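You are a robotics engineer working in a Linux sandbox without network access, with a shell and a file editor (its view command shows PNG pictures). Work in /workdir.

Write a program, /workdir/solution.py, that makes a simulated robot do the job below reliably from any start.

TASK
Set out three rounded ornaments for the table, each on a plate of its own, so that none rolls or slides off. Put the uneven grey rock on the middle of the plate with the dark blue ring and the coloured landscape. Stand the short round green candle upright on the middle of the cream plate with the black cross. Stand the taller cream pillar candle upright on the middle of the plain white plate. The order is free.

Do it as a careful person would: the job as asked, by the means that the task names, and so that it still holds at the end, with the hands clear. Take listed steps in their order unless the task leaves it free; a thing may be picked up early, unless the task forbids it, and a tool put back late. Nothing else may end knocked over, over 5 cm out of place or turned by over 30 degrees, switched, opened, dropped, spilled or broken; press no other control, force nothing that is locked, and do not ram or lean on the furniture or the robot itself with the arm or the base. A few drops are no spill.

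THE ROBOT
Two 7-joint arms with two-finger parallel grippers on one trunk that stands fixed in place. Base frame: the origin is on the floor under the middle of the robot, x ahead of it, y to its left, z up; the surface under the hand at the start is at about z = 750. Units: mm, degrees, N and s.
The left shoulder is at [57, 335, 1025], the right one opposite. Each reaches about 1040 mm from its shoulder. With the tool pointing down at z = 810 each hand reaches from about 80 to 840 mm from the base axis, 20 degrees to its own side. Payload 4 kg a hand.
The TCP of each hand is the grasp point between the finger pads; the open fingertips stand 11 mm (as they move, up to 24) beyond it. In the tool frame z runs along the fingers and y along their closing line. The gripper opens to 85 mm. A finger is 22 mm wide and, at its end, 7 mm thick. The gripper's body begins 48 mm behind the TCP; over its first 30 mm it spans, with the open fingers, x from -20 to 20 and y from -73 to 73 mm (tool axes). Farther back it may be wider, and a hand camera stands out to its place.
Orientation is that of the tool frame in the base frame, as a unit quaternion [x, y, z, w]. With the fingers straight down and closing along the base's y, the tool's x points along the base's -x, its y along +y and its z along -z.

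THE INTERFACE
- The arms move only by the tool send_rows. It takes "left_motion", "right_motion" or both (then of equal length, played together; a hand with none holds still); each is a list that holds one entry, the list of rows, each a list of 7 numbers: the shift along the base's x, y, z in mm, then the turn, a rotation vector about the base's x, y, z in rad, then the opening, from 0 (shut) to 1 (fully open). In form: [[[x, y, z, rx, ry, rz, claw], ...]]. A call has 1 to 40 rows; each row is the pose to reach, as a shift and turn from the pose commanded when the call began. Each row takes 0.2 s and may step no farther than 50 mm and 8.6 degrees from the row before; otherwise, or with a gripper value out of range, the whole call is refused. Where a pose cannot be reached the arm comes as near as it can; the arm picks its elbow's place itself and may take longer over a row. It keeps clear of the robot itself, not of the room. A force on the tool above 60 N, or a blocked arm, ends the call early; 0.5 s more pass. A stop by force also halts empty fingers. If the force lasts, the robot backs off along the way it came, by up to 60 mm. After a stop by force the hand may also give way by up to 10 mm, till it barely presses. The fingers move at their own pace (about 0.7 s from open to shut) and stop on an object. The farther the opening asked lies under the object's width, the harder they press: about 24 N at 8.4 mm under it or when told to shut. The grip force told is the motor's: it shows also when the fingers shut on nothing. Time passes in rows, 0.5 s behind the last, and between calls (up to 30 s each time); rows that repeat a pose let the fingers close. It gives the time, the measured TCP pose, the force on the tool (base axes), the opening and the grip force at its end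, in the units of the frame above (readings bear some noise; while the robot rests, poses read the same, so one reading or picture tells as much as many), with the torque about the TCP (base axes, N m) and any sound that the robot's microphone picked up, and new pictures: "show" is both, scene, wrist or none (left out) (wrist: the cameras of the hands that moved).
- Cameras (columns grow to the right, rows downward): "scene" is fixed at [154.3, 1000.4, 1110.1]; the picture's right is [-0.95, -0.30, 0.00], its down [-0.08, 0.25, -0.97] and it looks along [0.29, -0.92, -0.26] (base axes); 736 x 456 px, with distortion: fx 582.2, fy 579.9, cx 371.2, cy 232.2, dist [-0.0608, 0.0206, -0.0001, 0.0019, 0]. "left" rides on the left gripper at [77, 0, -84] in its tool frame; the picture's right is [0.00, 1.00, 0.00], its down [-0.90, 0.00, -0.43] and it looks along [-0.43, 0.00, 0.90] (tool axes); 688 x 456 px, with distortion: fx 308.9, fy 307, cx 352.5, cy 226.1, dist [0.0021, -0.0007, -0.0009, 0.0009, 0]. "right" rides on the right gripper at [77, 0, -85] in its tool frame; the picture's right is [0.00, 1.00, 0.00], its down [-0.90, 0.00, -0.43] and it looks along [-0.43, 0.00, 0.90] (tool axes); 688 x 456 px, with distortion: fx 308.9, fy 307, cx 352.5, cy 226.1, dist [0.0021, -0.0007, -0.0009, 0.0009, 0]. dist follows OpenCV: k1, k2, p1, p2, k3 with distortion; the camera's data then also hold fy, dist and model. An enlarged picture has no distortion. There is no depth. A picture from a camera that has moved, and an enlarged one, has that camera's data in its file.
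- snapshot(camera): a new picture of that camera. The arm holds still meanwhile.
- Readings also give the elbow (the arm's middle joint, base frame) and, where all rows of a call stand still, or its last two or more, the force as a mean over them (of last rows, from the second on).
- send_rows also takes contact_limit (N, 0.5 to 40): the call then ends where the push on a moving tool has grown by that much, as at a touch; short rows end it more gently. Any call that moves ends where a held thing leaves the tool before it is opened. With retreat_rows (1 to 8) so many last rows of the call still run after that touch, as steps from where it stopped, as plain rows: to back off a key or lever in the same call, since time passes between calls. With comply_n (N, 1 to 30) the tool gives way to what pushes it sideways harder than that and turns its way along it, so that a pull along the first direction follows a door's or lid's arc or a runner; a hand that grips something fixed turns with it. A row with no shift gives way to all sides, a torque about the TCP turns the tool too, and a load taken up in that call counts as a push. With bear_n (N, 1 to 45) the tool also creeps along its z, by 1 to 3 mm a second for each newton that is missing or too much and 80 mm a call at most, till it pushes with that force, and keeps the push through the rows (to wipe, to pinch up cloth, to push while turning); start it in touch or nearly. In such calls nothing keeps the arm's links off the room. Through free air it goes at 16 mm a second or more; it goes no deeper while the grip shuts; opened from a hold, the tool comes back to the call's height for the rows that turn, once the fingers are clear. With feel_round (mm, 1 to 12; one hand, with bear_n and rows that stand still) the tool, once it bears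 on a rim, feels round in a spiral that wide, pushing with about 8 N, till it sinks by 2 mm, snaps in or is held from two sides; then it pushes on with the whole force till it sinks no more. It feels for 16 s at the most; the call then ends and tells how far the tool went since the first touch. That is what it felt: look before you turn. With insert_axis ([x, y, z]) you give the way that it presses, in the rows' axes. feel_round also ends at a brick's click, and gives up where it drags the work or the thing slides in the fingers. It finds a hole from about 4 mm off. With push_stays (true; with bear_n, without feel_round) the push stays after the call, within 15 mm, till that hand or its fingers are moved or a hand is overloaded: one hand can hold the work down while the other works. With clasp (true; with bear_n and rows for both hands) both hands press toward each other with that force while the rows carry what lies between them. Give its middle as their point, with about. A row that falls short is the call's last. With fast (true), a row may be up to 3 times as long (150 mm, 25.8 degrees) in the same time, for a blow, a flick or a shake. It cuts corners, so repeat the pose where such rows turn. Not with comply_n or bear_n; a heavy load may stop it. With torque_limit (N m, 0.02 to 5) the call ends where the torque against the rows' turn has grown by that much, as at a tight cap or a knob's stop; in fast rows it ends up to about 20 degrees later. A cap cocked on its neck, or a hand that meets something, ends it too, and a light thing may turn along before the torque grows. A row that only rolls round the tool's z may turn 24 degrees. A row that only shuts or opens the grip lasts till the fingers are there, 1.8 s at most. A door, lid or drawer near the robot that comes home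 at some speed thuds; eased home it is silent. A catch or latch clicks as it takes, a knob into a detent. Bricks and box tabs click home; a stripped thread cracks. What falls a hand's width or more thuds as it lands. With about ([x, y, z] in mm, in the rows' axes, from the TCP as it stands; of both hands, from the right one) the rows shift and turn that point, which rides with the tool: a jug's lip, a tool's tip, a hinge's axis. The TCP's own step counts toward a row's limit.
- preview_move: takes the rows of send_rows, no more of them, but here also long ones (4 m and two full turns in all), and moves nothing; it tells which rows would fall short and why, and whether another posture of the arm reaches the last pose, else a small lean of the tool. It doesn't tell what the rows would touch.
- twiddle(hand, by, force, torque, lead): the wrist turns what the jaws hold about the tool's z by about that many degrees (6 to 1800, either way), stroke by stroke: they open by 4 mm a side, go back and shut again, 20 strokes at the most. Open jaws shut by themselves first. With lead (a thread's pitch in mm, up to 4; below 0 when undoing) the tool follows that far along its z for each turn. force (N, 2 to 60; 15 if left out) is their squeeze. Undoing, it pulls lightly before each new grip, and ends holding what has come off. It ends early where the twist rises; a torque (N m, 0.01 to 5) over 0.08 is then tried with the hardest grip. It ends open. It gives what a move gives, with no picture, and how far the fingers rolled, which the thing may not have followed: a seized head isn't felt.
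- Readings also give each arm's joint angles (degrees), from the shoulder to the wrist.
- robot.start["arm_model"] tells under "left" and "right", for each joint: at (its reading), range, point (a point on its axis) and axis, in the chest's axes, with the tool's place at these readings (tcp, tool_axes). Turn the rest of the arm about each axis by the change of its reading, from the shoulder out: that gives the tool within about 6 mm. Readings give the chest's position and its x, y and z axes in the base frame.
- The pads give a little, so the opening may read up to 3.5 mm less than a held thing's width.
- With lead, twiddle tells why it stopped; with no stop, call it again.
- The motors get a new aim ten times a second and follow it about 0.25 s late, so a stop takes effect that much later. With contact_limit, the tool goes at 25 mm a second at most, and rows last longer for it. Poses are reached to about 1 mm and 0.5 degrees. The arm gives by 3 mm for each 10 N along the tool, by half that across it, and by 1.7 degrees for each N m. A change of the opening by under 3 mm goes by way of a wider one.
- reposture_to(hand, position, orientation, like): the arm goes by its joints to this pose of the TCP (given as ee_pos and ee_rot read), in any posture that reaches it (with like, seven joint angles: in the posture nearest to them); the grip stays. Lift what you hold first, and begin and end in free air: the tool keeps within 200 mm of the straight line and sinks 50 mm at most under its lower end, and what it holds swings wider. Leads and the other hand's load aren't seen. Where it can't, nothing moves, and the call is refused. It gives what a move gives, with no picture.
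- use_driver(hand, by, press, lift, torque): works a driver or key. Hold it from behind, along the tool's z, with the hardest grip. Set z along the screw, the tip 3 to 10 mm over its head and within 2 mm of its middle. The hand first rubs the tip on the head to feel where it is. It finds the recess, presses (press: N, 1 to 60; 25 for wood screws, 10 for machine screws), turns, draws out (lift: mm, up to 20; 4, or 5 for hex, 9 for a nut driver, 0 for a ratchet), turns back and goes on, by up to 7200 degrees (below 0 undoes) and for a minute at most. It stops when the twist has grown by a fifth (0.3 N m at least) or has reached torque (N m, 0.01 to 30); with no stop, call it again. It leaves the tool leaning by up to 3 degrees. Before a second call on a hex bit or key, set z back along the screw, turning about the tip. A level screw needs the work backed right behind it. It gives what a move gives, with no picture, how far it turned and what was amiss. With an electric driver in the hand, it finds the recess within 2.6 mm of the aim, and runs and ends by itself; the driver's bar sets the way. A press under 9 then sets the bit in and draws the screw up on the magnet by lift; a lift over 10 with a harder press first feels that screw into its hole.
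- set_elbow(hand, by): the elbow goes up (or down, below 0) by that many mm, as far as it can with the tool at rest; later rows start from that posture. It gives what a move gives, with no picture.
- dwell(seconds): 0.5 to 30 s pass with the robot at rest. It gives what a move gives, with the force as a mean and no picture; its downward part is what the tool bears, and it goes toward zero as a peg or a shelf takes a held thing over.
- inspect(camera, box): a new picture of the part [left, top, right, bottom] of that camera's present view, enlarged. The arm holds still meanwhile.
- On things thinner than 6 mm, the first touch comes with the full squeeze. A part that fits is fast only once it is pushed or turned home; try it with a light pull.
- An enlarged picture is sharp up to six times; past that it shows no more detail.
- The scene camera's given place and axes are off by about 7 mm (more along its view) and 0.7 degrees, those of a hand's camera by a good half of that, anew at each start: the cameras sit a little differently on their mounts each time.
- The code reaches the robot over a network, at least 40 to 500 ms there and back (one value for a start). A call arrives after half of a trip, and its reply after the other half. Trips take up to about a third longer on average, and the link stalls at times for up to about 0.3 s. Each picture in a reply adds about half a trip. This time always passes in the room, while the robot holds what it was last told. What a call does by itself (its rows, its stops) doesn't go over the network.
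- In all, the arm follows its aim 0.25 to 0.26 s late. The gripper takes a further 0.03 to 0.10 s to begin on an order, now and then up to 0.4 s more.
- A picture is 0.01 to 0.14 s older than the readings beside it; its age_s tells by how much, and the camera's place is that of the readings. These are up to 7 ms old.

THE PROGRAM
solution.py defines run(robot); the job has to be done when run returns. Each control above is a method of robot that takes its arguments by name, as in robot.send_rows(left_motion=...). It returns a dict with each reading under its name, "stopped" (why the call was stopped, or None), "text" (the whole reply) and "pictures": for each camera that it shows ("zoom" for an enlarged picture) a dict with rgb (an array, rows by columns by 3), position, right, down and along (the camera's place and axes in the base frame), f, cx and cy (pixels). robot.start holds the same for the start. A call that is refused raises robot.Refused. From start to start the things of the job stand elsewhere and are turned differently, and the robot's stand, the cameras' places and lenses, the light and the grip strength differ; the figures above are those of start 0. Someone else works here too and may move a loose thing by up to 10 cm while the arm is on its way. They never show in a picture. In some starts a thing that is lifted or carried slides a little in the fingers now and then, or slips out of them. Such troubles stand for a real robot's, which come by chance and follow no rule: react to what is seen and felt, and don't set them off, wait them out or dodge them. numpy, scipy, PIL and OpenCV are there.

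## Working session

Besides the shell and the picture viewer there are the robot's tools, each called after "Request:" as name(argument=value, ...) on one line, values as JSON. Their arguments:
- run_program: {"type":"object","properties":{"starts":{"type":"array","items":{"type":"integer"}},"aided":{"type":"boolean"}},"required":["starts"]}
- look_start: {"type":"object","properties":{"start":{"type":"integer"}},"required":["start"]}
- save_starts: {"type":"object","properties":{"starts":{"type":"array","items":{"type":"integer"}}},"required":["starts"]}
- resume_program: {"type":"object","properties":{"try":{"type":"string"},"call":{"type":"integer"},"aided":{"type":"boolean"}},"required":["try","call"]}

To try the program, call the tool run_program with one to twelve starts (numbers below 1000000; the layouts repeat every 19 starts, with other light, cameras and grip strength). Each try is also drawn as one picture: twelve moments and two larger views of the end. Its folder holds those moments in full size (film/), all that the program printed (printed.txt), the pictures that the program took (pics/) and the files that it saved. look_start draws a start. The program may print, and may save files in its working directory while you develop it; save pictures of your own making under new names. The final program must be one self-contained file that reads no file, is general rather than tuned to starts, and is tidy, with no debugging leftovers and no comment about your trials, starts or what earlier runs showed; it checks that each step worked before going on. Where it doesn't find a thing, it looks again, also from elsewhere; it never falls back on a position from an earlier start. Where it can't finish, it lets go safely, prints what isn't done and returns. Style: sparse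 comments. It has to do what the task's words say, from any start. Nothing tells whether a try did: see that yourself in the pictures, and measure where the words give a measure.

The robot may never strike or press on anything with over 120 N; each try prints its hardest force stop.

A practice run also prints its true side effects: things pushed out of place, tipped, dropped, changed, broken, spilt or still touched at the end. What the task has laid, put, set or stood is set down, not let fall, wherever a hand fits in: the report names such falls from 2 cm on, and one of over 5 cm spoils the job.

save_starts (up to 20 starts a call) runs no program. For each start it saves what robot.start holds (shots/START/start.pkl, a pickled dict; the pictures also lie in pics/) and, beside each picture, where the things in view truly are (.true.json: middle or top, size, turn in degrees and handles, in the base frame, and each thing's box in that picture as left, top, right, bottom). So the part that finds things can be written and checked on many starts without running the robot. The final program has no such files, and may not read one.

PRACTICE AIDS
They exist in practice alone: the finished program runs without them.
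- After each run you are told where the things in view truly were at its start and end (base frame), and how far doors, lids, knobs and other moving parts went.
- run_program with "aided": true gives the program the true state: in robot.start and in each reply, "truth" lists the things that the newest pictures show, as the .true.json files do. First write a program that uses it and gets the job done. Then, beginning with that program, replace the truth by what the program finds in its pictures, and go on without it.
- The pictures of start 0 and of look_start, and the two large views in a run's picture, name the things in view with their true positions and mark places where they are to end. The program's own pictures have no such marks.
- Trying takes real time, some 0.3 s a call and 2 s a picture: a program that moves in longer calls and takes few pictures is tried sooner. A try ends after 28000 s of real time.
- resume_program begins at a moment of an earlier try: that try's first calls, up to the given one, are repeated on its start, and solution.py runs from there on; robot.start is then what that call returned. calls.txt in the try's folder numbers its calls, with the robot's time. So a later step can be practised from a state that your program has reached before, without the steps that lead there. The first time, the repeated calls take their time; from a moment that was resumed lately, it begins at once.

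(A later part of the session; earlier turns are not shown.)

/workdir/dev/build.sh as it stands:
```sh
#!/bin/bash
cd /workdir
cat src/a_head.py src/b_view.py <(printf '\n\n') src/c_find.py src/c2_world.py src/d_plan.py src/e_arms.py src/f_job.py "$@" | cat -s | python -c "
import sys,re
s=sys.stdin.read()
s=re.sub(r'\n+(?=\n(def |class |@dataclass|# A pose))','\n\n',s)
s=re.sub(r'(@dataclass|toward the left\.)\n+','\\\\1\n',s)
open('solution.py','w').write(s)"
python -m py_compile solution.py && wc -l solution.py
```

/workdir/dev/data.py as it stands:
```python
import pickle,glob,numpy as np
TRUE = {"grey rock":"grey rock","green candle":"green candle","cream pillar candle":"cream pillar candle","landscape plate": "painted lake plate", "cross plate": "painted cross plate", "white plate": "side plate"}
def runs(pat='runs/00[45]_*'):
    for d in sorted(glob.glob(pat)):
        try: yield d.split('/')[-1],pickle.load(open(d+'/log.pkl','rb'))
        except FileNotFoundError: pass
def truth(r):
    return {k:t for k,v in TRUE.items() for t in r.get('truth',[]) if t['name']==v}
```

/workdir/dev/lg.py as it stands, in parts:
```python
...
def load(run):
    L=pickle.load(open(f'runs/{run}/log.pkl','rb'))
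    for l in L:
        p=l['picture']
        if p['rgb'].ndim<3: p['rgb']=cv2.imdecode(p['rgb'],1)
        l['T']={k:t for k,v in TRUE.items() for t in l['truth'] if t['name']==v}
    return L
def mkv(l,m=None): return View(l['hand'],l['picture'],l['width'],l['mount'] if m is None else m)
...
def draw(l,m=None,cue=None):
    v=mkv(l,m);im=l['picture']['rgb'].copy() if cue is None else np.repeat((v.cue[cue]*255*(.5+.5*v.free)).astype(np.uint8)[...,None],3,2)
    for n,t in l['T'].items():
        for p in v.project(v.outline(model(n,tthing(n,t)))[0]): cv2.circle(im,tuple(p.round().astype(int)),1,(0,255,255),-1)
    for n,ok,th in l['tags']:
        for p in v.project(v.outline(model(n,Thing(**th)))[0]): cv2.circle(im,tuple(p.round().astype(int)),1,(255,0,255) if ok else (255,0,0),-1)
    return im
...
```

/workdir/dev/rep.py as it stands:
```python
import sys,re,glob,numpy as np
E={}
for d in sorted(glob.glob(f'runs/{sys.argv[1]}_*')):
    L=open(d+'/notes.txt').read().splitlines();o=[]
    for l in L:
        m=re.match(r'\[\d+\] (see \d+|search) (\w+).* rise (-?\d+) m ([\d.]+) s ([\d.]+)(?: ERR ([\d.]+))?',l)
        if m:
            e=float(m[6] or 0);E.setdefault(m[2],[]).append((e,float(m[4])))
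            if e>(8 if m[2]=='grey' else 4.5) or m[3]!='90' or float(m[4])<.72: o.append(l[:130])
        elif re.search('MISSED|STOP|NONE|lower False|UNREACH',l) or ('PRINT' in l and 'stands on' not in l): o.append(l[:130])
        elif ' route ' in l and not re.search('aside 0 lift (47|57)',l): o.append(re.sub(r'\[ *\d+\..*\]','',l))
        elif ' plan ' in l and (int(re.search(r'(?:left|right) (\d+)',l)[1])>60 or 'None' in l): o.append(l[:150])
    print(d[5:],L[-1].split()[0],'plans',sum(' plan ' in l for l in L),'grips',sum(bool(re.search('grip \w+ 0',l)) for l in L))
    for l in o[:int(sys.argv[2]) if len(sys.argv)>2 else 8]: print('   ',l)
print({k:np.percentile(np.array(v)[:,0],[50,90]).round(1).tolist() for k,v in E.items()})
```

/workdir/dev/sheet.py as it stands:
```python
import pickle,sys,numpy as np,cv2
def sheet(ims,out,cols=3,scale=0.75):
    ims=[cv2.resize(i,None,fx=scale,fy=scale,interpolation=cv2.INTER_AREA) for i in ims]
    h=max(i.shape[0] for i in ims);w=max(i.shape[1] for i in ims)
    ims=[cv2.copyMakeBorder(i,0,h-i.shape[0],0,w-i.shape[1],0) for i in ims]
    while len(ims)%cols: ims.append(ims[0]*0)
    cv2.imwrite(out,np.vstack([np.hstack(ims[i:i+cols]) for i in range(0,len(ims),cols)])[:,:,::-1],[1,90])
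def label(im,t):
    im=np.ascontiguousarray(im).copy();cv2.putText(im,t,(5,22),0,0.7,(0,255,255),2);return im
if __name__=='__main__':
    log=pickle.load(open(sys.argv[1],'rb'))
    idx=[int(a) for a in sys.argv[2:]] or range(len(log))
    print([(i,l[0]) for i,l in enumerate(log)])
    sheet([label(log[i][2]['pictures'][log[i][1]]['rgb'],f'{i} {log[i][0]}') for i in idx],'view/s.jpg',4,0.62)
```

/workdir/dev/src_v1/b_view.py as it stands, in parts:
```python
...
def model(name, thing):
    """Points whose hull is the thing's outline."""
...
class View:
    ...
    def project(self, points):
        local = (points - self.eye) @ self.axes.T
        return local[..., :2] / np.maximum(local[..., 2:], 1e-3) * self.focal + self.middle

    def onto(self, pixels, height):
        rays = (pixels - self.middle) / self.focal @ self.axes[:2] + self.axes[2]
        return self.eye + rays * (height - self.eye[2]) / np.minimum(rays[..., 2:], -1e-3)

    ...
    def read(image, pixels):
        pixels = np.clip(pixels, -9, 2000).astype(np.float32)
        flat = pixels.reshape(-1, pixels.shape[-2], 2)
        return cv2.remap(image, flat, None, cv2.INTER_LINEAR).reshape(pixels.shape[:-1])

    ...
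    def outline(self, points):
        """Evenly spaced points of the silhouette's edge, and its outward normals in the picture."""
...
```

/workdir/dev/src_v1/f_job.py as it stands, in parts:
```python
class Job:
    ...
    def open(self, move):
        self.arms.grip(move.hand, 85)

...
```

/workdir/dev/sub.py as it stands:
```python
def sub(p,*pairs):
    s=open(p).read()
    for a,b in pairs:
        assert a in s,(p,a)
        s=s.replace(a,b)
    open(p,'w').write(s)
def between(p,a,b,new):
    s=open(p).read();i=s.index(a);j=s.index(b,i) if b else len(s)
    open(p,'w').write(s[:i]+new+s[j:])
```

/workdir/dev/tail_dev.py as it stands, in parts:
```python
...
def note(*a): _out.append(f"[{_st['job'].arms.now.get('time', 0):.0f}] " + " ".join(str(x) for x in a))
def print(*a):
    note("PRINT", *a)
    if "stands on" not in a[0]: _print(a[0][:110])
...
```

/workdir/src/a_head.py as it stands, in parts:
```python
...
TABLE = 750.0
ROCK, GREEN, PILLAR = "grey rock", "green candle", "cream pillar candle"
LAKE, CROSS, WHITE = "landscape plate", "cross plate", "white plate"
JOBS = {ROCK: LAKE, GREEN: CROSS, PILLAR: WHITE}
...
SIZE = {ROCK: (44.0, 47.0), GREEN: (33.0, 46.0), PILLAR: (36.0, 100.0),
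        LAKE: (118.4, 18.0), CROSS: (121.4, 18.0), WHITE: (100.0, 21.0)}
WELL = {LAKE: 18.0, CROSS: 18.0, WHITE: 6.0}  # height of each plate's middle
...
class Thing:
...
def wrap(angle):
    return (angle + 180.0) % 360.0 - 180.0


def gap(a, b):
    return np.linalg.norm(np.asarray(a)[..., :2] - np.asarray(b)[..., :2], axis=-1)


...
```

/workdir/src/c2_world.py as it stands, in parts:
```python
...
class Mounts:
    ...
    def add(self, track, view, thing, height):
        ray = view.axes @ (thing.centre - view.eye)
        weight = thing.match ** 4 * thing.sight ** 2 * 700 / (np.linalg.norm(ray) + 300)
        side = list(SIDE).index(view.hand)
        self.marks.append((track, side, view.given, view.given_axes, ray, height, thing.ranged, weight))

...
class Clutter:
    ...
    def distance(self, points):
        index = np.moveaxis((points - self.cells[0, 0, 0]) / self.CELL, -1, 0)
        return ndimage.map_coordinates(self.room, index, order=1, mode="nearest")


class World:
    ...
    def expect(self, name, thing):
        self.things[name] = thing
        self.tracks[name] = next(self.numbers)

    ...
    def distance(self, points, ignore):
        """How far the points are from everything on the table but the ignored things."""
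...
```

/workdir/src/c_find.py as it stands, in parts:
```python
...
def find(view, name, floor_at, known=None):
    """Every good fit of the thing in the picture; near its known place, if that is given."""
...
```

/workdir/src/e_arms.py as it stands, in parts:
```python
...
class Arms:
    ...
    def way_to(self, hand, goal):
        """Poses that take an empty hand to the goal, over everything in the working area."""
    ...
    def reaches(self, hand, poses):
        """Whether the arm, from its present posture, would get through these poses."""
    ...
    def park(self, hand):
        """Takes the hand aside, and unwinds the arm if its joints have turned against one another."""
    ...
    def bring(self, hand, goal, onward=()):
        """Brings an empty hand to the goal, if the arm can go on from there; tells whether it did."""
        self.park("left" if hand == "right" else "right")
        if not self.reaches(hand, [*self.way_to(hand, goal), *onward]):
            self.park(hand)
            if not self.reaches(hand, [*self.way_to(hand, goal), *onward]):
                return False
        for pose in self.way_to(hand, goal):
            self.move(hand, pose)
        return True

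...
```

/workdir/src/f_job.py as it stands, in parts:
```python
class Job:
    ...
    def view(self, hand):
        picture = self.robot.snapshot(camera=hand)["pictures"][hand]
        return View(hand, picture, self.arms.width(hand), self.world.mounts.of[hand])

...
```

```bash
cd /workdir; python -W ignore dev/rep.py 013 9; grep -E "grey|lower|grip" runs/013_start40/notes.txt | head -14 | cut -c1-170
```

```text
013_start38 [176] plans 3 grips 3
    [126] route  aside 0 lift 72
    [137] route  aside 0 lift 72
013_start39 [235] plans 3 grips 3
    [46] UNREACH right 7 right hand would fall short: row 3, 4, 5, 6, 7, 8, 9, 10, 11, 12, 13, 14, 15, 16, 17, 18, 19, 20 (row 3: join
    [162] route  aside 0 lift 72
    [177] route  aside 0 lift 72
013_start40 [257] plans 6 grips 6
    [127] STOP stopped in row 6 (left hand): the held thing left the tool; the commanded pose is now the measured one
    [131] PRINT The green candle: stopped in row 6 (left hand): the held thing left the tool; the commanded pose is now the measured o
    [152] STOP stopped in row 6 (right hand): the held thing left the tool; the commanded pose is now the measured one
    [156] PRINT The green candle: stopped in row 6 (right hand): the held thing left the tool; the commanded pose is now the measured 
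    [206] route  aside 0 lift 72
    [216] route  aside 0 lift 72
013_start41 [223] plans 4 grips 3
    [146] route  aside 0 lift 72
    [151] route  aside 0 lift 72
    [167] route  aside 0 lift 72
013_start42 [183] plans 3 grips 3
    [73] see 13 grey rock [ 423.9 -228.9  791.5] yaw 17 rise 90 m 0.71 s 1.00 ERR 1.1 true yaw -148.0 tilt 0
    [130] route  aside 0 lift 72
    [140] route  aside 0 lift 72
013_start43 [222] plans 4 grips 4
    [103] STOP stopped in row 6 (right hand): the held thing left the tool; the commanded pose is now the measured one
    [107] PRINT The green candle: stopped in row 6 (right hand): the held thing left the tool; the commanded pose is now the measured 
    [162] route  aside 0 lift 72
    [173] route  aside 0 lift 72
013_start44 [207] plans 4 grips 4
    [33] plan grey rock landscape plate right 81 [ 887. -472.  788.  -87.   15.   25.] [ 476. -337.  806.  -15.   15.   25.] 0.1s
    [69] see 13 grey rock [ 469.8 -328.8  791.5] yaw 325 rise 90 m 0.80 s 1.00 ERR 11.9 true yaw -4.0 tilt 0
    [83] plan green candle None left 38 [916. 137. 777. -13.  35.   0.] [820.  -0. 777. -23.  35.   0.] 0.5s
    [157] route  aside 0 lift 72
    [167] route  aside 0 lift 72
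    [192] see 29 grey rock [ 469.4 -328.1  791.5] yaw 145 rise 90 m 0.82 s 1.00 ERR 12.6 true yaw -4.0 tilt 0
013_start45 [168] plans 3 grips 3
    [116] route  aside 60 lift 72
    [127] route  aside 60 lift 72
013_start46 [192] plans 3 grips 3
    [40] UNREACH right 7 right hand would fall short: row 3, 4 (row 3: joint 1 at its end (1 is at the shoulder); short by 6.0 mm and 
    [79] see 12 landscape plate MISSED {'name': 'painted lake plate', 'centre': [468.0, -346.0, 759.0], 'size': [236.0, 236.0, 18.0], 
    [138] route  aside 0 lift 72
    [149] route  aside 0 lift 72
    [177] see 26 grey rock [ 460.3 -340.1  791.5] yaw 173 rise 90 m 0.77 s 1.00 ERR 8.2 true yaw -2.0 tilt 0
013_start47 [242] plans 6 grips 5
    [102] STOP stopped in row 6 (left hand): the held thing left the tool; the commanded pose is now the measured one
    [106] PRINT The green candle: stopped in row 6 (left hand): the held thing left the tool; the commanded pose is now the measured o
    [159] route  aside 0 lift 72
    [172] route  aside 0 lift 72
    [174] STOP stopped in row 6 (left hand): the held thing left the tool; the commanded pose is now the measured one
    [179] PRINT The cream pillar candle: stopped in row 6 (left hand): the held thing left the tool; the commanded pose is now the mea
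    [181] route  aside 0 lift 72
    [195] route  aside 0 lift 72
    [203] see 30 white plate MISSED {'name': 'side plate', 'centre': [376.0, 39.0, 760.0], 'size': [200.0, 197.0, 20.0], 'yaw': 178.0,
{'grey': [1.7, 5.6], 'green': [0.9, 1.6], 'cream': [0.9, 1.4], 'landscape': [0.8, 2.3], 'cross': [0.9, 1.6], 'white': [0.8, 1.5]}
[20] search grey rock [ 918.5 -352.9  773.5] yaw 142 rise 90 m 0.83 s 1.00 ERR 3.4 true yaw -25.0 tilt 0 views 0
[40] see 8 grey rock [ 919.5 -355.1  773.5] yaw 140 rise 90 m 0.81 s 1.00 ERR 1.1 true yaw -25.0 tilt 0
[40] plan grey rock landscape plate right 53 [ 916. -353.  779.  -28.   35.    0.] [ 491. -346.  797.  -47.   35.    0.] 0.1s
[44] see 9 grey rock [ 918.9 -354.2  773.5] yaw 138 rise 90 m 0.81 s 1.00 ERR 2.1 true yaw -25.0 tilt 0
[51] grip right 0 40.9 [-165.4, -79.3, -128.3, 33.8, -39.0, 46.5, -22.3]
[66] lower True [ 1.1  0.1  7.   0.2 -0.2  0.1] 38.4
[67] grip right 85 85.5 [-130.3, -45.5, -132.5, 127.8, -45.0, 1.1, -19.6]
[74] see 13 grey rock [ 482.9 -359.9  791.5] yaw 144 rise 90 m 0.83 s 1.00 ERR 6.2 true yaw -29.0 tilt 52
[74] plan grey rock landscape plate right 19 [ 483. -360.  795.  -36.    0.    0.] [ 493. -348.  795.   -2.    0.    0.] 0.2s
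[78] see 14 grey rock [ 481.9 -361.4  791.5] yaw 147 rise 90 m 0.95 s 1.00 ERR 5.0 true yaw -29.0 tilt 52
[86] grip right 0 41.5 [-151.6, -48.8, -123.7, 108.4, -51.5, 53.1, 17.1]
[97] lower True [-0.2  0.3  2.6 -0.2 -0.2 -0. ] 41.5
[98] grip right 85 85.0 [-153.5, -45.6, -130.6, 107.5, -45.9, 49.2, 44.1]
[104] see 18 grey rock [ 490.8 -349.8  791.5] yaw 178 rise 90 m 0.91 s 1.00 ERR 4.5 true yaw 4.0 tilt 52
```

```bash
cd /workdir; cat > dev/rk.py <<'EOF'
exec(open('dev/lg.py').read().split("if __name__")[0])
ims=[]
for a in sys.argv[1:]:
    run,i=a.split(':');l=load(run)[int(i)];v=mkv(l)
    c=v.project(np.array(l['T'][ROCK]['centre'])).astype(int)
    for im in (draw(l),draw(l,cue=ROCK)):
        im=cv2.copyMakeBorder(im,90,90,90,90,cv2.BORDER_CONSTANT)[c[1]+10:c[1]+170,c[0]+10:c[0]+170]
        ims.append(label(cv2.resize(im,None,fx=2,fy=2,interpolation=cv2.INTER_CUBIC),a[4:]))
sheet(ims,'view/s.jpg',4,1)
EOF
python -W ignore dev/rk.py 013_start44:13 013_start46:26 013_start40:13 013_start42:13
```

```text
(no output)
```

View /workdir/view/s.jpg

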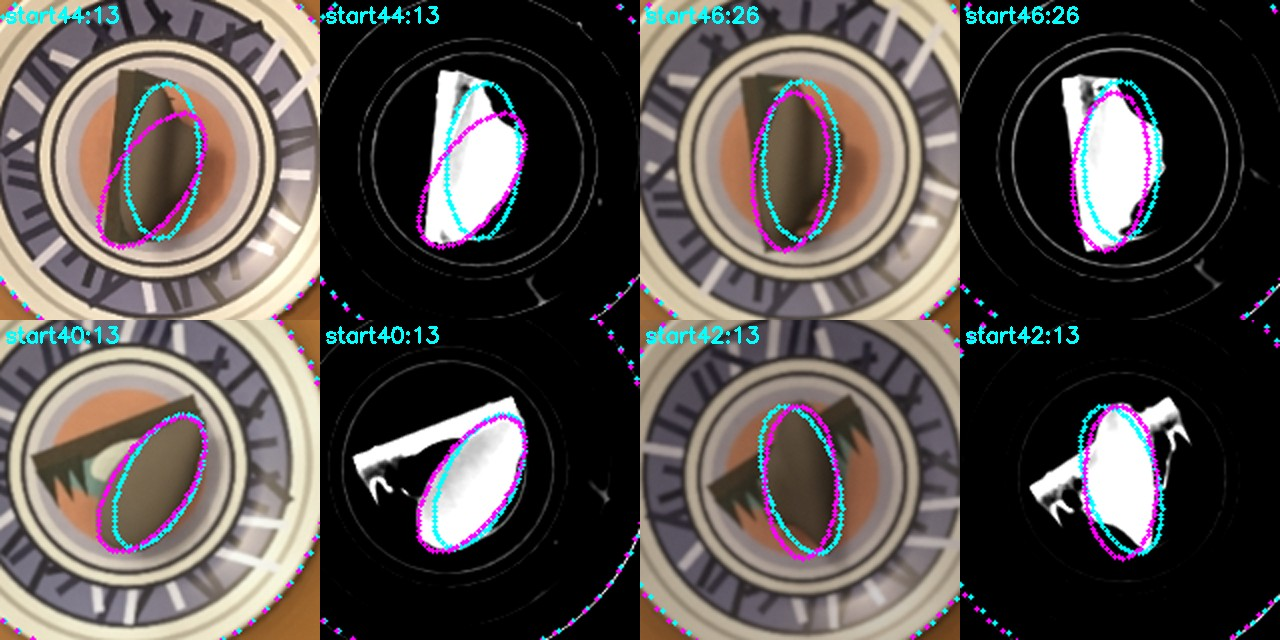

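```bash
cd /workdir; cat > dev/paint.py <<'EOF'
exec(open('dev/lg.py').read().split("if __name__")[0])
from multiprocessing import Pool
def one(run):
    L=load(run);out=[]
    mounts={l['hand']:l['mount'] for l in L}
    olds=[]
    for l in L[:8]:
        v=mkv(l,mounts[l['hand']])
        olds+=[(gap(v.eye,t.centre)-1000*t.sight,v,t) for t in find(v,LAKE,lambda p:TABLE)]
    _,old,oldt=min(olds,key=lambda o:o[0])
    for i,l in enumerate(L):
        tg={n:Thing(**th) for n,ok,th in l['tags'] if ok}
        if ROCK in tg and LAKE in tg:
            t=l['T'][ROCK];r=[]
            v0=mkv(l);pl=find(v0,LAKE,None,tg[LAKE])[0]
            for mode in (0,3,5):
                v=mkv(l)
                if mode:
                    spots=v.onto(np.indices(v.free.shape)[::-1].transpose(1,2,0),TABLE+WELL[LAKE])
                    there=old.project(spots+oldt.centre-pl.centre)
                    paint=old.read(cv2.dilate(old.cue[ROCK],np.ones((mode,mode),np.uint8)),there)
                    v.free[(paint>0.5)&(gap(spots,pl.centre)<60)]=0
                f=find(v,ROCK,lambda p:TABLE+18,replace(tg[ROCK],centre=np.array([*pl.centre[:2],791.5])))
                if f:
                    b=max(f,key=merit);e=(b.centre-pl.centre)[:2]-(np.array(t['centre'])-l['T'][LAKE]['centre'])[:2]
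                    r.append(f"{np.linalg.norm(e):5.1f} {wrap(2*(b.yaw-t['yaw']))/2:4.0f} m{b.match:.2f} s{b.sight:.2f}")
                else: r.append('      none            ')
            out.append(f"{run} {i:3d} "+' | '.join(r))
    return out[:1]
runs=sorted(d[5:] for p in sys.argv[1:] for d in glob.glob(f'runs/{p}_*'))
with Pool(4) as p:
    for o in p.map(one,runs): print(*o,sep='\n')
EOF
python -W ignore dev/paint.py 008 013
```

```text
008_start0  13   1.5  -13 m0.75 s1.00 |   9.1   20 m0.97 s0.53 |   9.5   19 m0.97 s0.47
008_start19  13   1.5  -13 m0.75 s1.00 |   9.6   22 m0.93 s0.53 |   9.2   20 m0.96 s0.50
008_start27  13   8.5   -5 m0.81 s1.00 |  12.0  -22 m0.90 s0.44 |  13.1  -25 m0.93 s0.42
008_start28  13   0.8  -16 m0.77 s1.00 |   3.6  -26 m0.98 s0.65 |   2.9  -24 m1.00 s0.57
008_start30  13  10.2    7 m0.83 s1.00 |   5.0   -6 m0.99 s0.50 |   6.6   -6 m0.97 s0.46
008_start33  13   2.6  -11 m0.85 s1.00 |   1.1  -16 m1.00 s0.60 |   0.5  -16 m0.99 s0.57
013_start38  13   1.8  -13 m0.76 s1.00 |   8.8   22 m0.94 s0.50 |   6.6   15 m0.97 s0.47
013_start39  13   1.2  -14 m0.79 s1.00 |   1.1  -21 m0.89 s0.74 |   1.9  -22 m1.00 s0.60
013_start40  13   5.0   -6 m0.83 s1.00 |   5.4   -6 m1.00 s0.72 |   5.5   -5 m1.00 s0.67
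013_start41  13   5.4  -20 m0.89 s1.00 |   0.9  -20 m0.97 s0.50 |   1.9  -20 m1.00 s0.44
013_start42  13   1.3  -17 m0.71 s1.00 |   0.8  -15 m0.74 s0.72 |   1.3  -12 m0.74 s0.64
013_start43  13   0.6  -12 m0.79 s1.00 |   2.4  -22 m1.00 s0.54 |   2.1  -20 m1.00 s0.50
013_start44  13  11.4  -31 m0.80 s1.00 |  14.6  -36 m0.83 s0.46 |  18.4   32 m0.87 s0.38
013_start45  13   1.2  -14 m0.74 s1.00 |  12.0   32 m0.90 s0.50 |  11.6   29 m0.94 s0.46
013_start46  13   7.3   -5 m0.79 s1.00 |  13.4  -25 m0.79 s0.46 |  11.9  -25 m0.90 s0.42
013_start47  13   0.8  -14 m0.76 s1.00 |   1.7  -22 m0.80 s0.75 |   3.4  -23 m0.98 s0.61
```

```bash
cd /workdir; python - <<'EOF'
s=open('dev/paint.py').read()
s=s.replace("from multiprocessing import Pool","""from multiprocessing import Pool
def contrast(view, name, thing, band, shifts):
    edge, normals = view.outline(model(name, thing))
    pixels = view.project(edge + shifts[:, None])
    step = max(band * view.focal[0] / np.linalg.norm(thing.centre - view.eye), 2.0) * normals
    seen = view.read(view.free, pixels + step) * view.read(view.free, pixels - step) > 0.99
    out=getattr(view,'outer',view.cue[name]) if name==ROCK else view.cue[name]
    drop = sum(view.read(view.cue[name], pixels - k * step) - view.read(out, pixels + k * step) for k in (0.35, 0.65, 1.0)) / 3
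    return drop * seen, seen""")
s=s.replace("for mode in (0,3,5):","for mode,k in ((0,0),(3,1),(3,.6),(1,.8)):")
s=s.replace("v.free[(paint>0.5)&(gap(spots,pl.centre)<60)]=0","v.outer=(v.cue[ROCK]*(1-k*paint*(gap(spots,pl.centre)<60))).astype(np.float32)")
s=s.replace(' s{b.sight:.2f}','')
open('dev/paint2.py','w').write(s)
EOF
python -W ignore dev/paint2.py 008 013
```

```text
008_start0  13   1.5  -13 m0.75 |   1.5  -13 m0.82 |   1.5  -13 m0.82 |   1.5  -13 m0.82
008_start19  13   1.5  -13 m0.75 |   1.5  -13 m0.83 |   1.5  -13 m0.83 |   1.6  -13 m0.83
008_start27  13   8.5   -5 m0.81 |   0.6   -8 m0.84 |   8.4   -5 m0.96 |   6.4   -3 m0.92
008_start28  13   0.8  -16 m0.77 |   0.8  -16 m0.85 |   0.8  -16 m0.85 |   0.8  -16 m0.85
008_start30  13  10.2    7 m0.83 |   3.8  -11 m0.91 |   9.3    5 m0.97 |   3.6  -10 m0.90
008_start33  13   2.6  -11 m0.85 |   2.3  -10 m1.00 |   2.3  -10 m1.00 |   2.3  -10 m0.99
013_start38  13   1.8  -13 m0.76 |   1.4  -13 m0.83 |   1.5  -13 m0.83 |   1.5  -13 m0.83
013_start39  13   1.2  -14 m0.79 |   0.9  -16 m0.83 |   1.0  -16 m0.83 |   1.0  -16 m0.83
013_start40  13   5.0   -6 m0.83 |   5.0   -5 m1.00 |   5.0   -5 m1.00 |   5.0   -5 m1.00
013_start41  13   5.4  -20 m0.89 |   1.3  -20 m0.96 |   3.2  -18 m0.94 |   3.1  -17 m0.93
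013_start42  13   1.3  -17 m0.71 |   1.4  -15 m0.81 |   1.4  -15 m0.81 |   1.4  -17 m0.80
013_start43  13   0.6  -12 m0.79 |   4.5  -30 m0.99 |   5.0  -34 m0.94 |   3.9  -31 m0.93
013_start44  13  11.4  -31 m0.80 |   9.9  -28 m0.87 |  11.6  -31 m0.91 |  10.7  -29 m0.86
013_start45  13   1.2  -14 m0.74 |   1.0  -14 m0.82 |   1.0  -14 m0.82 |   1.0  -14 m0.82
013_start46  13   7.3   -5 m0.79 |   5.8   -6 m0.91 |   6.4   -8 m0.91 |   6.3   -5 m0.87
013_start47  13   0.8  -14 m0.76 |   0.8  -14 m0.84 |   0.9  -13 m0.85 |   1.1  -13 m0.84
```

```bash
cd /workdir; python - <<'EOF'
import sys; sys.path.insert(0,'dev')
from sub import sub, between
sub('src/e_arms.py',
 ('''        if not self.reaches(hand, [*self.way_to(hand, goal), *onward]):
            self.park(hand)
''','''        wound = abs(self.now[hand + "_joint angles"][0]) > 110
        if wound or not self.reaches(hand, [*self.way_to(hand, goal), *onward]):
            self.park(hand)
'''))
sub('dev/rep.py', ("aside 0 lift (47|57)", "aside 0 lift (47|57|72)"))
EOF
cat > dev/stress.py <<'EOF'


_approach, _done = Job.approach, set()
def _app(self, name):
    if name not in _done:
        _done.add(name)
        rng = np.random.default_rng(int(self.robot.start["left_ee_pos"][0] * 10) + len(_done))
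        for n in (name, JOBS[name]):
            for _ in range(30):
                a, r = rng.uniform(0, 6.28), rng.uniform(40, 100)
                t = self.world.things[n]
                c = t.centre + [r * np.cos(a), r * np.sin(a), 0]
                if self.world.distance(np.array([[c[0], c[1], 760]]), [n])[0] > SIZE[n][0] and 270 < c[0] < 900:
                    note("FAKE", n, c - t.centre)
                    self.world.expect(n, replace(t, centre=c))
                    break
    return _approach(self, name)
Job.approach = _app
EOF
dev/build.sh dev/tail_dev.py dev/stress.py; grep -E "see|plan|route" runs/013_start41/notes.txt | sed -n '16,24p' | cut -c1-150
```

```text
1087 solution.py
[123] see 18 cross plate [769.7 -44.1 759. ] yaw 87 rise 90 m 1.00 s 0.51 ERR 1.0 true yaw 85.0 tilt 0
[139] see 19 cross plate [770.1 -44.  759. ] yaw 87 rise 90 m 1.00 s 1.00 ERR 1.0 true yaw 85.0 tilt 0
[139] see 19 green candle [769.5 -43.5 791. ] yaw 62 rise 90 m 1.00 s 1.00 ERR 0.7 true yaw -149.0 tilt 0
[146] see 20 cream pillar candle [474.8 392.  800. ] yaw 0 rise 90 m 1.00 s 1.00 ERR 1.3 true yaw -25.0 tilt 0
[146] plan cream pillar candle white plate left 16 [475. 392. 828.   9.   0.   0.] [413.  45. 834. -39.   0.   0.] 0.1s
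[146] route [444. 219. 906. -15.   0.   0.] aside 0 lift 72
[151] see 21 cream pillar candle [538.7 339.  800. ] yaw 0 rise 90 m 1.00 s 1.00 ERR 1.2 true yaw -22.0 tilt 0
[151] plan cream pillar candle white plate left 22 [539. 339. 828. -29.  10.   0.] [413.  45. 834. -39.  10.   0.] 0.1s
[151] route [476. 192. 906. -34.  10.   0.] aside 0 lift 72
```

Request:
run_program(starts=[48,49,50,51,52,53], aided=true)

```text
start 48: the program ran to its end; ended at 502 s after 232 calls; force stops 0; side effects: none; picture: runs/014_start48/film.png
truly, at the start (base frame, mm): grey rock middle [853.0, -387.0, 773.0], turned 93.0 degrees; painted lake plate middle [519.0, -368.0, 759.0], turned 88.0 degrees; green candle middle [781.0, 127.0, 776.0], turned -171.0 degrees; painted cross plate middle [790.0, -160.0, 759.0], turned -85.0 degrees; cream pillar candle middle [524.0, 380.0, 804.0], turned 123.0 degrees; side plate middle [430.0, 88.0, 760.0], turned 178.0 degrees; mug middle [700.0, 350.0, 797.0], turned -160.0 degrees
truly, at the end (base frame, mm): grey rock middle [516.0, -364.0, 791.0], turned 180.0 degrees; painted lake plate middle [519.0, -368.0, 759.0], turned 88.0 degrees; green candle middle [790.0, -161.0, 794.0], turned -177.0 degrees; painted cross plate middle [790.0, -160.0, 759.0], turned -85.0 degrees; cream pillar candle middle [431.0, 86.0, 810.0], turned 79.0 degrees; side plate middle [430.0, 88.0, 760.0], turned 178.0 degrees; paper towel middle [571.0, -634.0, 753.0], its own corners [[688.0, -604.0, 752.0], [492.0, -555.0, 760.0], [460.0, -665.0, 751.0], [664.0, -715.0, 751.0]], 93% lying open; black chamber stand middle [588.0, -664.0, 786.0], turned 180.0 degrees; bamboo stirring paddle middle [627.0, -646.0, 772.0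], turned 142.0 degrees; teaspoon middle [640.0, 480.0, 757.0], turned -10.0 degrees; smoked plastic grounds cup middle [409.0, -721.0, 778.0], turned 172.0 degrees; black coffee scoop middle [520.0, -730.0, 756.0], turned 142.0 degrees; mug middle [700.0, 350.0, 797.0], turned -160.0 degrees; gas knob middle [748.0, -528.0, 789.0], turned to 0.0 degrees (shut 0.0, open 120.0); butane burner middle [743.0, -565.0, 792.0], turned 171.0 degrees
truly, parts that move: gas knob turns from 0 (shut) to 120 (open) degrees: 0 at the start, 0 to 0 on the way, 0 at the end; igniter button slides from 0 (shut) to 4 (open) mm: -0 at the start, -0 to -0 on the way, -0 at the end
The grey rock: its plate was not under the hand.
The green candle: stopped in row 6 (right hand): the held thing left the tool; the commanded pose is now the m
The green candle: its plate was not under the hand.
The green candle: the right hand fell short.

start 49: the program ran to its end; ended at 340 s after 191 calls; force stops 0; side effects: none; picture: runs/014_start49/film.png
truly, at the start (base frame, mm): grey rock middle [527.0, -505.0, 773.0], turned 142.0 degrees; painted lake plate middle [377.0, -278.0, 759.0], turned 132.0 degrees; green candle middle [721.0, 183.0, 776.0], turned -53.0 degrees; painted cross plate middle [771.0, -125.0, 759.0], turned 118.0 degrees; cream pillar candle middle [351.0, 371.0, 804.0], turned -152.0 degrees; side plate middle [404.0, 39.0, 760.0], turned 109.0 degrees; mug middle [650.0, 350.0, 797.0], turned -160.0 degrees; gas knob middle [698.0, -528.0, 789.0], turned to 0.0 degrees (shut 0.0, open 120.0)
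truly, at the end (base frame, mm): grey rock middle [377.0, -275.0, 791.0], turned 131.0 degrees; painted lake plate middle [377.0, -278.0, 759.0], turned 132.0 degrees; green candle middle [769.0, -125.0, 794.0], turned -80.0 degrees; painted cross plate middle [771.0, -125.0, 759.0], turned 118.0 degrees; cream pillar candle middle [404.0, 40.0, 810.0], turned -163.0 degrees; side plate middle [404.0, 39.0, 760.0], turned 109.0 degrees; teaspoon middle [590.0, 480.0, 757.0], turned -10.0 degrees; bamboo stirring paddle middle [577.0, -646.0, 772.0], turned 142.0 degrees; paper towel middle [521.0, -634.0, 753.0], its own corners [[638.0, -604.0, 752.0], [442.0, -555.0, 760.0], [410.0, -665.0, 751.0], [614.0, -715.0, 751.0]], 93% lying open; black chamber stand middle [538.0, -664.0, 786.0], turned 180.0 degrees; mug middle [650.0, 350.0, 797.0], turned -160.0 degrees; gas knob middle [698.0, -528.0, 789.0], turned to 0.0 degrees (shut 0.0, open 120.0); igniter button middle [687.0, -597.0, 795.0], slid to -0.0 (shut 0.0, open 4.0); black coffee scoop middle [470.0, -730.0, 756.0], turned 142.0 degrees; sponge middle [630.0, 650.0, 766.0]; smoked plastic grounds cup middle [359.0, -721.0, 778.0], turned 172.0 degrees
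truly, parts that move: gas knob turns from 0 (shut) to 120 (open) degrees: 0 at the start, 0 to 0 on the way, 0 at the end; igniter button slides from 0 (shut) to 4 (open) mm: -0 at the start, -0 to -0 on the way, -0 at the end; dial turns from 0 (shut) to 355 (open) degrees: 0 at the start, 0 to 0 on the way, 0 at the end
The grey rock: the left hand fell short.
The grey rock: it was not seen under the hand.
The grey rock: its plate was not under the hand.
The cream pillar candle: stopped in row 8 (left hand): the force on the tool changed by as much as was asked;

start 50: the program ran to its end; ended at 224 s after 129 calls; force stops 0; side effects: none; picture: runs/014_start50/film.png
truly, at the start (base frame, mm): grey rock middle [576.0, -157.0, 773.0], turned 18.0 degrees; painted lake plate middle [454.0, -389.0, 759.0], turned 120.0 degrees; green candle middle [764.0, 97.0, 776.0], turned -52.0 degrees; painted cross plate middle [797.0, -185.0, 759.0], turned 98.0 degrees; cream pillar candle middle [294.0, 348.0, 804.0], turned 39.0 degrees; side plate middle [363.0, 152.0, 760.0], turned -111.0 degrees; mug middle [650.0, 300.0, 797.0], turned -160.0 degrees; teaspoon middle [590.0, 430.0, 757.0], turned -10.0 degrees; mug middle [800.0, 280.0, 797.0], turned 150.0 degrees; coaster middle [760.0, 440.0, 753.0], turned -170.0 degrees
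truly, at the end (base frame, mm): grey rock middle [454.0, -388.0, 791.0], turned -2.0 degrees; painted lake plate middle [454.0, -389.0, 759.0], turned 120.0 degrees; green candle middle [797.0, -185.0, 794.0], turned -70.0 degrees; painted cross plate middle [797.0, -185.0, 759.0], turned 98.0 degrees; cream pillar candle middle [362.0, 155.0, 810.0], turned 8.0 degrees; side plate middle [363.0, 152.0, 760.0], turned -111.0 degrees; teaspoon middle [590.0, 430.0, 757.0], turned -10.0 degrees; paper towel middle [521.0, -683.0, 753.0], its own corners [[638.0, -654.0, 752.0], [442.0, -605.0, 760.0], [411.0, -715.0, 751.0], [614.0, -765.0, 751.0]], 93% lying open; bamboo stirring paddle middle [577.0, -696.0, 772.0], turned 142.0 degrees; black chamber stand middle [538.0, -714.0, 786.0], turned -180.0 degrees; gas knob middle [699.0, -578.0, 789.0], turned to 0.0 degrees (shut 0.0, open 120.0); mug middle [650.0, 300.0, 797.0], turned -160.0 degrees; butane burner middle [693.0, -615.0, 792.0], turned 171.0 degrees; black coffee scoop middle [470.0, -780.0, 756.0], turned 142.0 degrees; smoked plastic grounds cup middle [359.0, -771.0, 778.0], turned 172.0 degrees
truly, parts that move: gas knob turns from 0 (shut) to 120 (open) degrees: 0 at the start, 0 to 0 on the way, 0 at the end
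The green candle: it was not seen under the hand.

start 51: the program ran to its end; ended at 212 s after 129 calls; force stops 0; side effects: none; picture: runs/014_start51/film.png
truly, at the start (base frame, mm): grey rock middle [538.0, -439.0, 773.0], turned -103.0 degrees; painted lake plate middle [420.0, -217.0, 759.0], turned -86.0 degrees; green candle middle [618.0, 44.0, 776.0], turned -38.0 degrees; painted cross plate middle [738.0, -198.0, 759.0], turned 169.0 degrees; cream pillar candle middle [484.0, 279.0, 804.0], turned 166.0 degrees; side plate middle [362.0, 70.0, 760.0], turned 30.0 degrees; gas knob middle [698.0, -528.0, 789.0], turned to 0.0 degrees (shut 0.0, open 120.0); mug middle [650.0, 350.0, 797.0], turned -160.0 degrees; butane burner middle [693.0, -565.0, 792.0], turned 171.0 degrees; igniter button middle [687.0, -597.0, 795.0], slid to -0.0 (shut 0.0, open 4.0); bamboo stirring paddle middle [577.0, -646.0, 772.0], turned 142.0 degrees; paper towel middle [521.0, -634.0, 753.0], its own corners [[638.0, -604.0, 752.0], [442.0, -555.0, 760.0], [410.0, -665.0, 751.0], [614.0, -715.0, 751.0]], 93% lying open; black chamber stand middle [538.0, -664.0, 786.0], turned 180.0 degrees; mug middle [800.0, 330.0, 797.0], turned 150.0 degrees; teaspoon middle [590.0, 480.0, 757.0], turned -10.0 degrees
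truly, at the end (base frame, mm): grey rock middle [420.0, -221.0, 791.0], turned -147.0 degrees; painted lake plate middle [420.0, -217.0, 759.0], turned -86.0 degrees; green candle middle [738.0, -199.0, 794.0], turned -64.0 degrees; painted cross plate middle [738.0, -198.0, 759.0], turned 169.0 degrees; cream pillar candle middle [360.0, 68.0, 810.0], turned 153.0 degrees; side plate middle [362.0, 70.0, 760.0], turned 30.0 degrees; teaspoon middle [590.0, 480.0, 757.0], turned -10.0 degrees; bamboo stirring paddle middle [577.0, -646.0, 772.0], turned 142.0 degrees; paper towel middle [521.0, -634.0, 753.0], its own corners [[638.0, -604.0, 752.0], [442.0, -555.0, 760.0], [410.0, -665.0, 751.0], [614.0, -715.0, 751.0]], 93% lying open; black chamber stand middle [538.0, -664.0, 786.0], turned 180.0 degrees; mug middle [650.0, 350.0, 797.0], turned -160.0 degrees; gas knob middle [698.0, -528.0, 789.0], turned to 0.0 degrees (shut 0.0, open 120.0); black coffee scoop middle [470.0, -730.0, 756.0], turned 142.0 degrees; sponge middle [630.0, 650.0, 766.0]; smoked plastic grounds cup middle [359.0, -721.0, 778.0], turned 172.0 degrees; butane burner middle [693.0, -565.0, 792.0], turned 171.0 degrees
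truly, parts that move: gas knob turns from 0 (shut) to 120 (open) degrees: 0 at the start, 0 to 0 on the way, 0 at the end; igniter button slides from 0 (shut) to 4 (open) mm: -0 at the start, -0 to -0 on the way, -0 at the end
The cream pillar candle: it was not seen under the hand.

start 52: the program ran to its end; ended at 267 s after 158 calls; force stops 0; side effects: none; picture: runs/014_start52/film.png
truly, at the start (base frame, mm): grey rock middle [698.0, -207.0, 773.0], turned -9.0 degrees; painted lake plate middle [323.0, -377.0, 759.0], turned 48.0 degrees; green candle middle [523.0, -49.0, 776.0], turned -61.0 degrees; painted cross plate middle [755.0, 68.0, 759.0], turned -91.0 degrees; cream pillar candle middle [344.0, 253.0, 804.0], turned 98.0 degrees; side plate middle [304.0, 35.0, 760.0], turned 114.0 degrees; mug middle [600.0, 350.0, 797.0], turned -160.0 degrees; gas knob middle [648.0, -528.0, 789.0], turned to 0.0 degrees (shut 0.0, open 120.0); butane burner middle [643.0, -565.0, 792.0], turned 171.0 degrees; igniter button middle [637.0, -597.0, 795.0], slid to -0.0 (shut 0.0, open 4.0)
truly, at the end (base frame, mm): grey rock middle [318.0, -372.0, 791.0], turned -23.0 degrees; painted lake plate middle [323.0, -377.0, 759.0], turned 48.0 degrees; green candle middle [754.0, 69.0, 794.0], turned -67.0 degrees; painted cross plate middle [755.0, 68.0, 759.0], turned -91.0 degrees; cream pillar candle middle [303.0, 35.0, 810.0], turned 69.0 degrees; side plate middle [304.0, 35.0, 760.0], turned 114.0 degrees; teaspoon middle [540.0, 480.0, 757.0], turned -10.0 degrees; bamboo stirring paddle middle [527.0, -646.0, 772.0], turned 142.0 degrees; gas knob middle [648.0, -528.0, 789.0], turned to 0.0 degrees (shut 0.0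, open 120.0); paper towel middle [471.0, -634.0, 753.0], its own corners [[588.0, -604.0, 752.0], [392.0, -555.0, 760.0], [360.0, -665.0, 751.0], [564.0, -715.0, 751.0]], 93% lying open; black chamber stand middle [488.0, -664.0, 786.0], turned 180.0 degrees; igniter button middle [637.0, -597.0, 795.0], slid to -0.0 (shut 0.0, open 4.0); mug middle [600.0, 350.0, 797.0], turned -160.0 degrees; butane burner middle [643.0, -565.0, 792.0], turned 171.0 degrees; sponge middle [580.0, 650.0, 766.0]; black coffee scoop middle [420.0, -730.0, 756.0], turned 142.0 degrees
truly, parts that move: gas knob turns from 0 (shut) to 120 (open) degrees: 0 at the start, 0 to 0 on the way, 0 at the end; igniter button slides from 0 (shut) to 4 (open) mm: -0 at the start, -0 to -0 on the way, -0 at the end
The grey rock: it was not seen under the hand.
The green candle: it was not seen under the hand.

start 53: the program ran to its end; ended at 251 s after 130 calls; force stops 0; side effects: none; picture: runs/014_start53/film.png
truly, at the start (base frame, mm): grey rock middle [654.0, -108.0, 773.0], turned -88.0 degrees; painted lake plate middle [449.0, -284.0, 759.0], turned 156.0 degrees; green candle middle [612.0, 266.0, 776.0], turned -124.0 degrees; painted cross plate middle [826.0, -7.0, 759.0], turned -177.0 degrees; cream pillar candle middle [405.0, 429.0, 804.0], turned -18.0 degrees; side plate middle [434.0, 25.0, 760.0], turned 63.0 degrees; mug middle [700.0, 400.0, 797.0], turned -160.0 degrees; teaspoon middle [640.0, 530.0, 757.0], turned -10.0 degrees
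truly, at the end (base frame, mm): grey rock middle [445.0, -283.0, 791.0], turned -153.0 degrees; painted lake plate middle [449.0, -284.0, 759.0], turned 156.0 degrees; green candle middle [825.0, -8.0, 794.0], turned -149.0 degrees; painted cross plate middle [826.0, -7.0, 759.0], turned -177.0 degrees; cream pillar candle middle [434.0, 27.0, 810.0], turned -39.0 degrees; side plate middle [434.0, 25.0, 760.0], turned 63.0 degrees; smoked plastic grounds cup middle [409.0, -671.0, 778.0], turned 172.0 degrees; paper towel middle [571.0, -584.0, 753.0], its own corners [[688.0, -554.0, 752.0], [492.0, -505.0, 760.0], [460.0, -615.0, 751.0], [664.0, -665.0, 751.0]], 93% lying open; black chamber stand middle [588.0, -614.0, 786.0], turned 180.0 degrees; bamboo stirring paddle middle [627.0, -596.0, 772.0], turned 142.0 degrees; black coffee scoop middle [520.0, -680.0, 756.0], turned 142.0 degrees; teaspoon middle [640.0, 530.0, 757.0], turned -10.0 degrees; mug middle [700.0, 400.0, 797.0], turned -160.0 degrees; gas knob middle [748.0, -478.0, 789.0], turned to 0.0 degrees (shut 0.0, open 120.0); butane burner middle [743.0, -515.0, 792.0], turned 171.0 degrees
truly, parts that move: gas knob turns from 0 (shut) to 120 (open) degrees: 0 at the start, 0 to 0 on the way, 0 at the end; igniter button slides from 0 (shut) to 4 (open) mm: -0 at the start, -0 to -0 on the way, -0 at the end
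The cream pillar candle: it was not seen under the hand.
```

```bash
cd /workdir; f(){ sed -E "s/true yaw.*//; s/\{'name.*'centre': (\[[^]]*\]).*/\1/" | cut -c1-200; }; sed -n '7,200p' runs/014_start49/notes.txt | grep -vE "search|grip (left|right) 85|route" | f | head -14; echo; grep -B8 -A3 "PRINT The cream.*stopped" runs/014_start49/notes.txt | f; echo;  grep -B9 -A2 "fell short" runs/014_start48/notes.txt | f
```

```text
[34] park left [-145.6, -32.3, -124.1, 65.7, -34.7, 65.5, 16.2] -> [-23.7, 15.9, -1.5, 87.0, 0.3, 77.0, 22.3] 18.0s
[43] park right [-138.2, -45.5, -91.2, 65.0, -62.3, 80.3, 28.2] -> [-23.1, 16.0, -0.9, 86.8, 0.3, 77.3, 22.1] 9.6s
[46] see 8 grey rock [ 524.3 -506.2  773.5] yaw 127 rise 90 m 0.83 s 1.00 ERR 3.0 
[46] FAKE grey rock [-43.9   2.    0. ]
[46] FAKE landscape plate [-54.3 -63.3   0. ]
[46] plan grey rock landscape plate left 62 [ 478. -501.  777.  -59.   50.    0.] [ 321. -338.  795.  -69.   50.    0.] 0.1s
[49] park right [-19.8, 8.9, 1.3, 103.5, -0.3, 50.2, 0.4] -> [-23.0, 15.9, -0.5, 86.9, 0.1, 77.2, 22.4] 2.9s
[56] PRINT The grey rock: the left hand fell short.
[64] park left [63.3, 64.1, -6.4, 59.0, 47.8, 13.4, -46.6] -> [-22.8, 17.4, -0.3, 84.4, -0.2, 79.1, 21.8] 7.7s
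[66] see 9 grey rock [ 523.9 -506.2  773.5] yaw 127 rise 90 m 0.83 s 1.00 ERR 3.3 
[66] plan grey rock landscape plate left 66 [ 522. -503.  777.  -59.   50.    0.] [ 321. -338.  795.  -69.   50.    0.] 0.2s
[69] park right [-21.6, 3.2, 1.3, 110.0, -0.4, 49.1, 0.7] -> [-22.4, 16.1, -0.2, 86.7, 0.3, 77.4, 22.3] 2.8s
[77] see 10 grey rock MISSED [527.0, -505.0, 773.0]
[77] PRINT The grey rock: it was not seen under the hand.

[254] plan cream pillar candle white plate left 14 [408. 377. 828.   8.   0.   0.] [333.  63. 834. -44.   0.   0.] 0.1s
[254] route [370. 220. 906. -18.   0.   0.] aside 0 lift 72
[257] park left [-123.2, 28.7, -140.3, 127.8, 29.5, 61.4, -37.3] -> [-65.5, 33.1, -73.5, 84.7, 31.3, 85.9, -7.9] 2.8s
[260] see 38 cream pillar candle [350.6 371.4 800. ] yaw 0 rise 90 m 0.97 s 1.00 ERR 0.6 
[260] plan cream pillar candle white plate left 13 [351. 371. 828.   8.   0.   0.] [333.  63. 834. -44.   0.   0.] 0.1s
[260] route [342. 217. 906. -18.   0.   0.] aside 0 lift 72
[265] see 39 cream pillar candle [351.  371.1 800. ] yaw 0 rise 90 m 1.00 s 1.00 ERR 0.1 
[270] grip left 85 85.2 [-54.7, 28.9, -61.8, 128.2, 38.0, 43.7, -41.5]
[272] PRINT The cream pillar candle: stopped in row 8 (left hand): the force on the tool changed by as much as was asked; the commanded pose now lies on the row's line, as far along as the tool got.
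[276] see 40 cream pillar candle [345.8 321.1 800. ] yaw 0 rise 90 m 1.00 s 1.00 ERR 1.1 
[276] plan cream pillar candle white plate left 18 [346. 321. 828.  -2.  -5.   0.] [333.  63. 834. -14.  -5.   0.] 0.1s
[276] route [339. 192. 906.  -8.  -5.   0.] aside 0 lift 72

[457] see 55 white plate [430.1  87.9 760.5] yaw 0 rise 90 m 1.00 s 0.67 ERR 0.1 
[465] lower True [ 1.6 -2.4  8.6  0.1 -0.3  0. ] 71.2
[465] see 56 white plate [430.5  87.9 760.5] yaw 0 rise 90 m 1.00 s 0.64 ERR 0.5 
[467] grip left 85 85.3 [24.9, 33.6, -12.1, 102.9, 9.4, 44.6, -3.9]
[475] park left [23.5, 26.1, -13.7, 96.7, 7.0, 58.2, -1.7] -> [-17.2, 15.5, 7.1, 87.6, -1.8, 76.8, 24.2] 5.4s
[480] see 57 white plate [430.   87.9 760.5] yaw 0 rise 90 m 1.00 s 1.00 ERR 0.1 
[480] see 57 cream pillar candle [430.8  85.6 806. ] yaw 52 rise 90 m 1.00 s 1.00 ERR 0.5 
[485] see 58 landscape plate [ 519.2 -367.7  759. ] yaw 0 rise 90 m 1.00 s 1.00 ERR 0.3 
[485] see 58 grey rock [ 516.3 -365.   791.5] yaw 167 rise 90 m 0.72 s 1.00 ERR 1.0 
[490] PRINT The green candle: the right hand fell short.
[492] see 59 cross plate [ 790.  -159.9  759. ] yaw 97 rise 90 m 1.00 s 1.00 ERR 0.1 
[492] see 59 green candle [ 790.9 -160.5  791. ] yaw 56 rise 90 m 1.00 s 1.00 ERR 1.0 
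```

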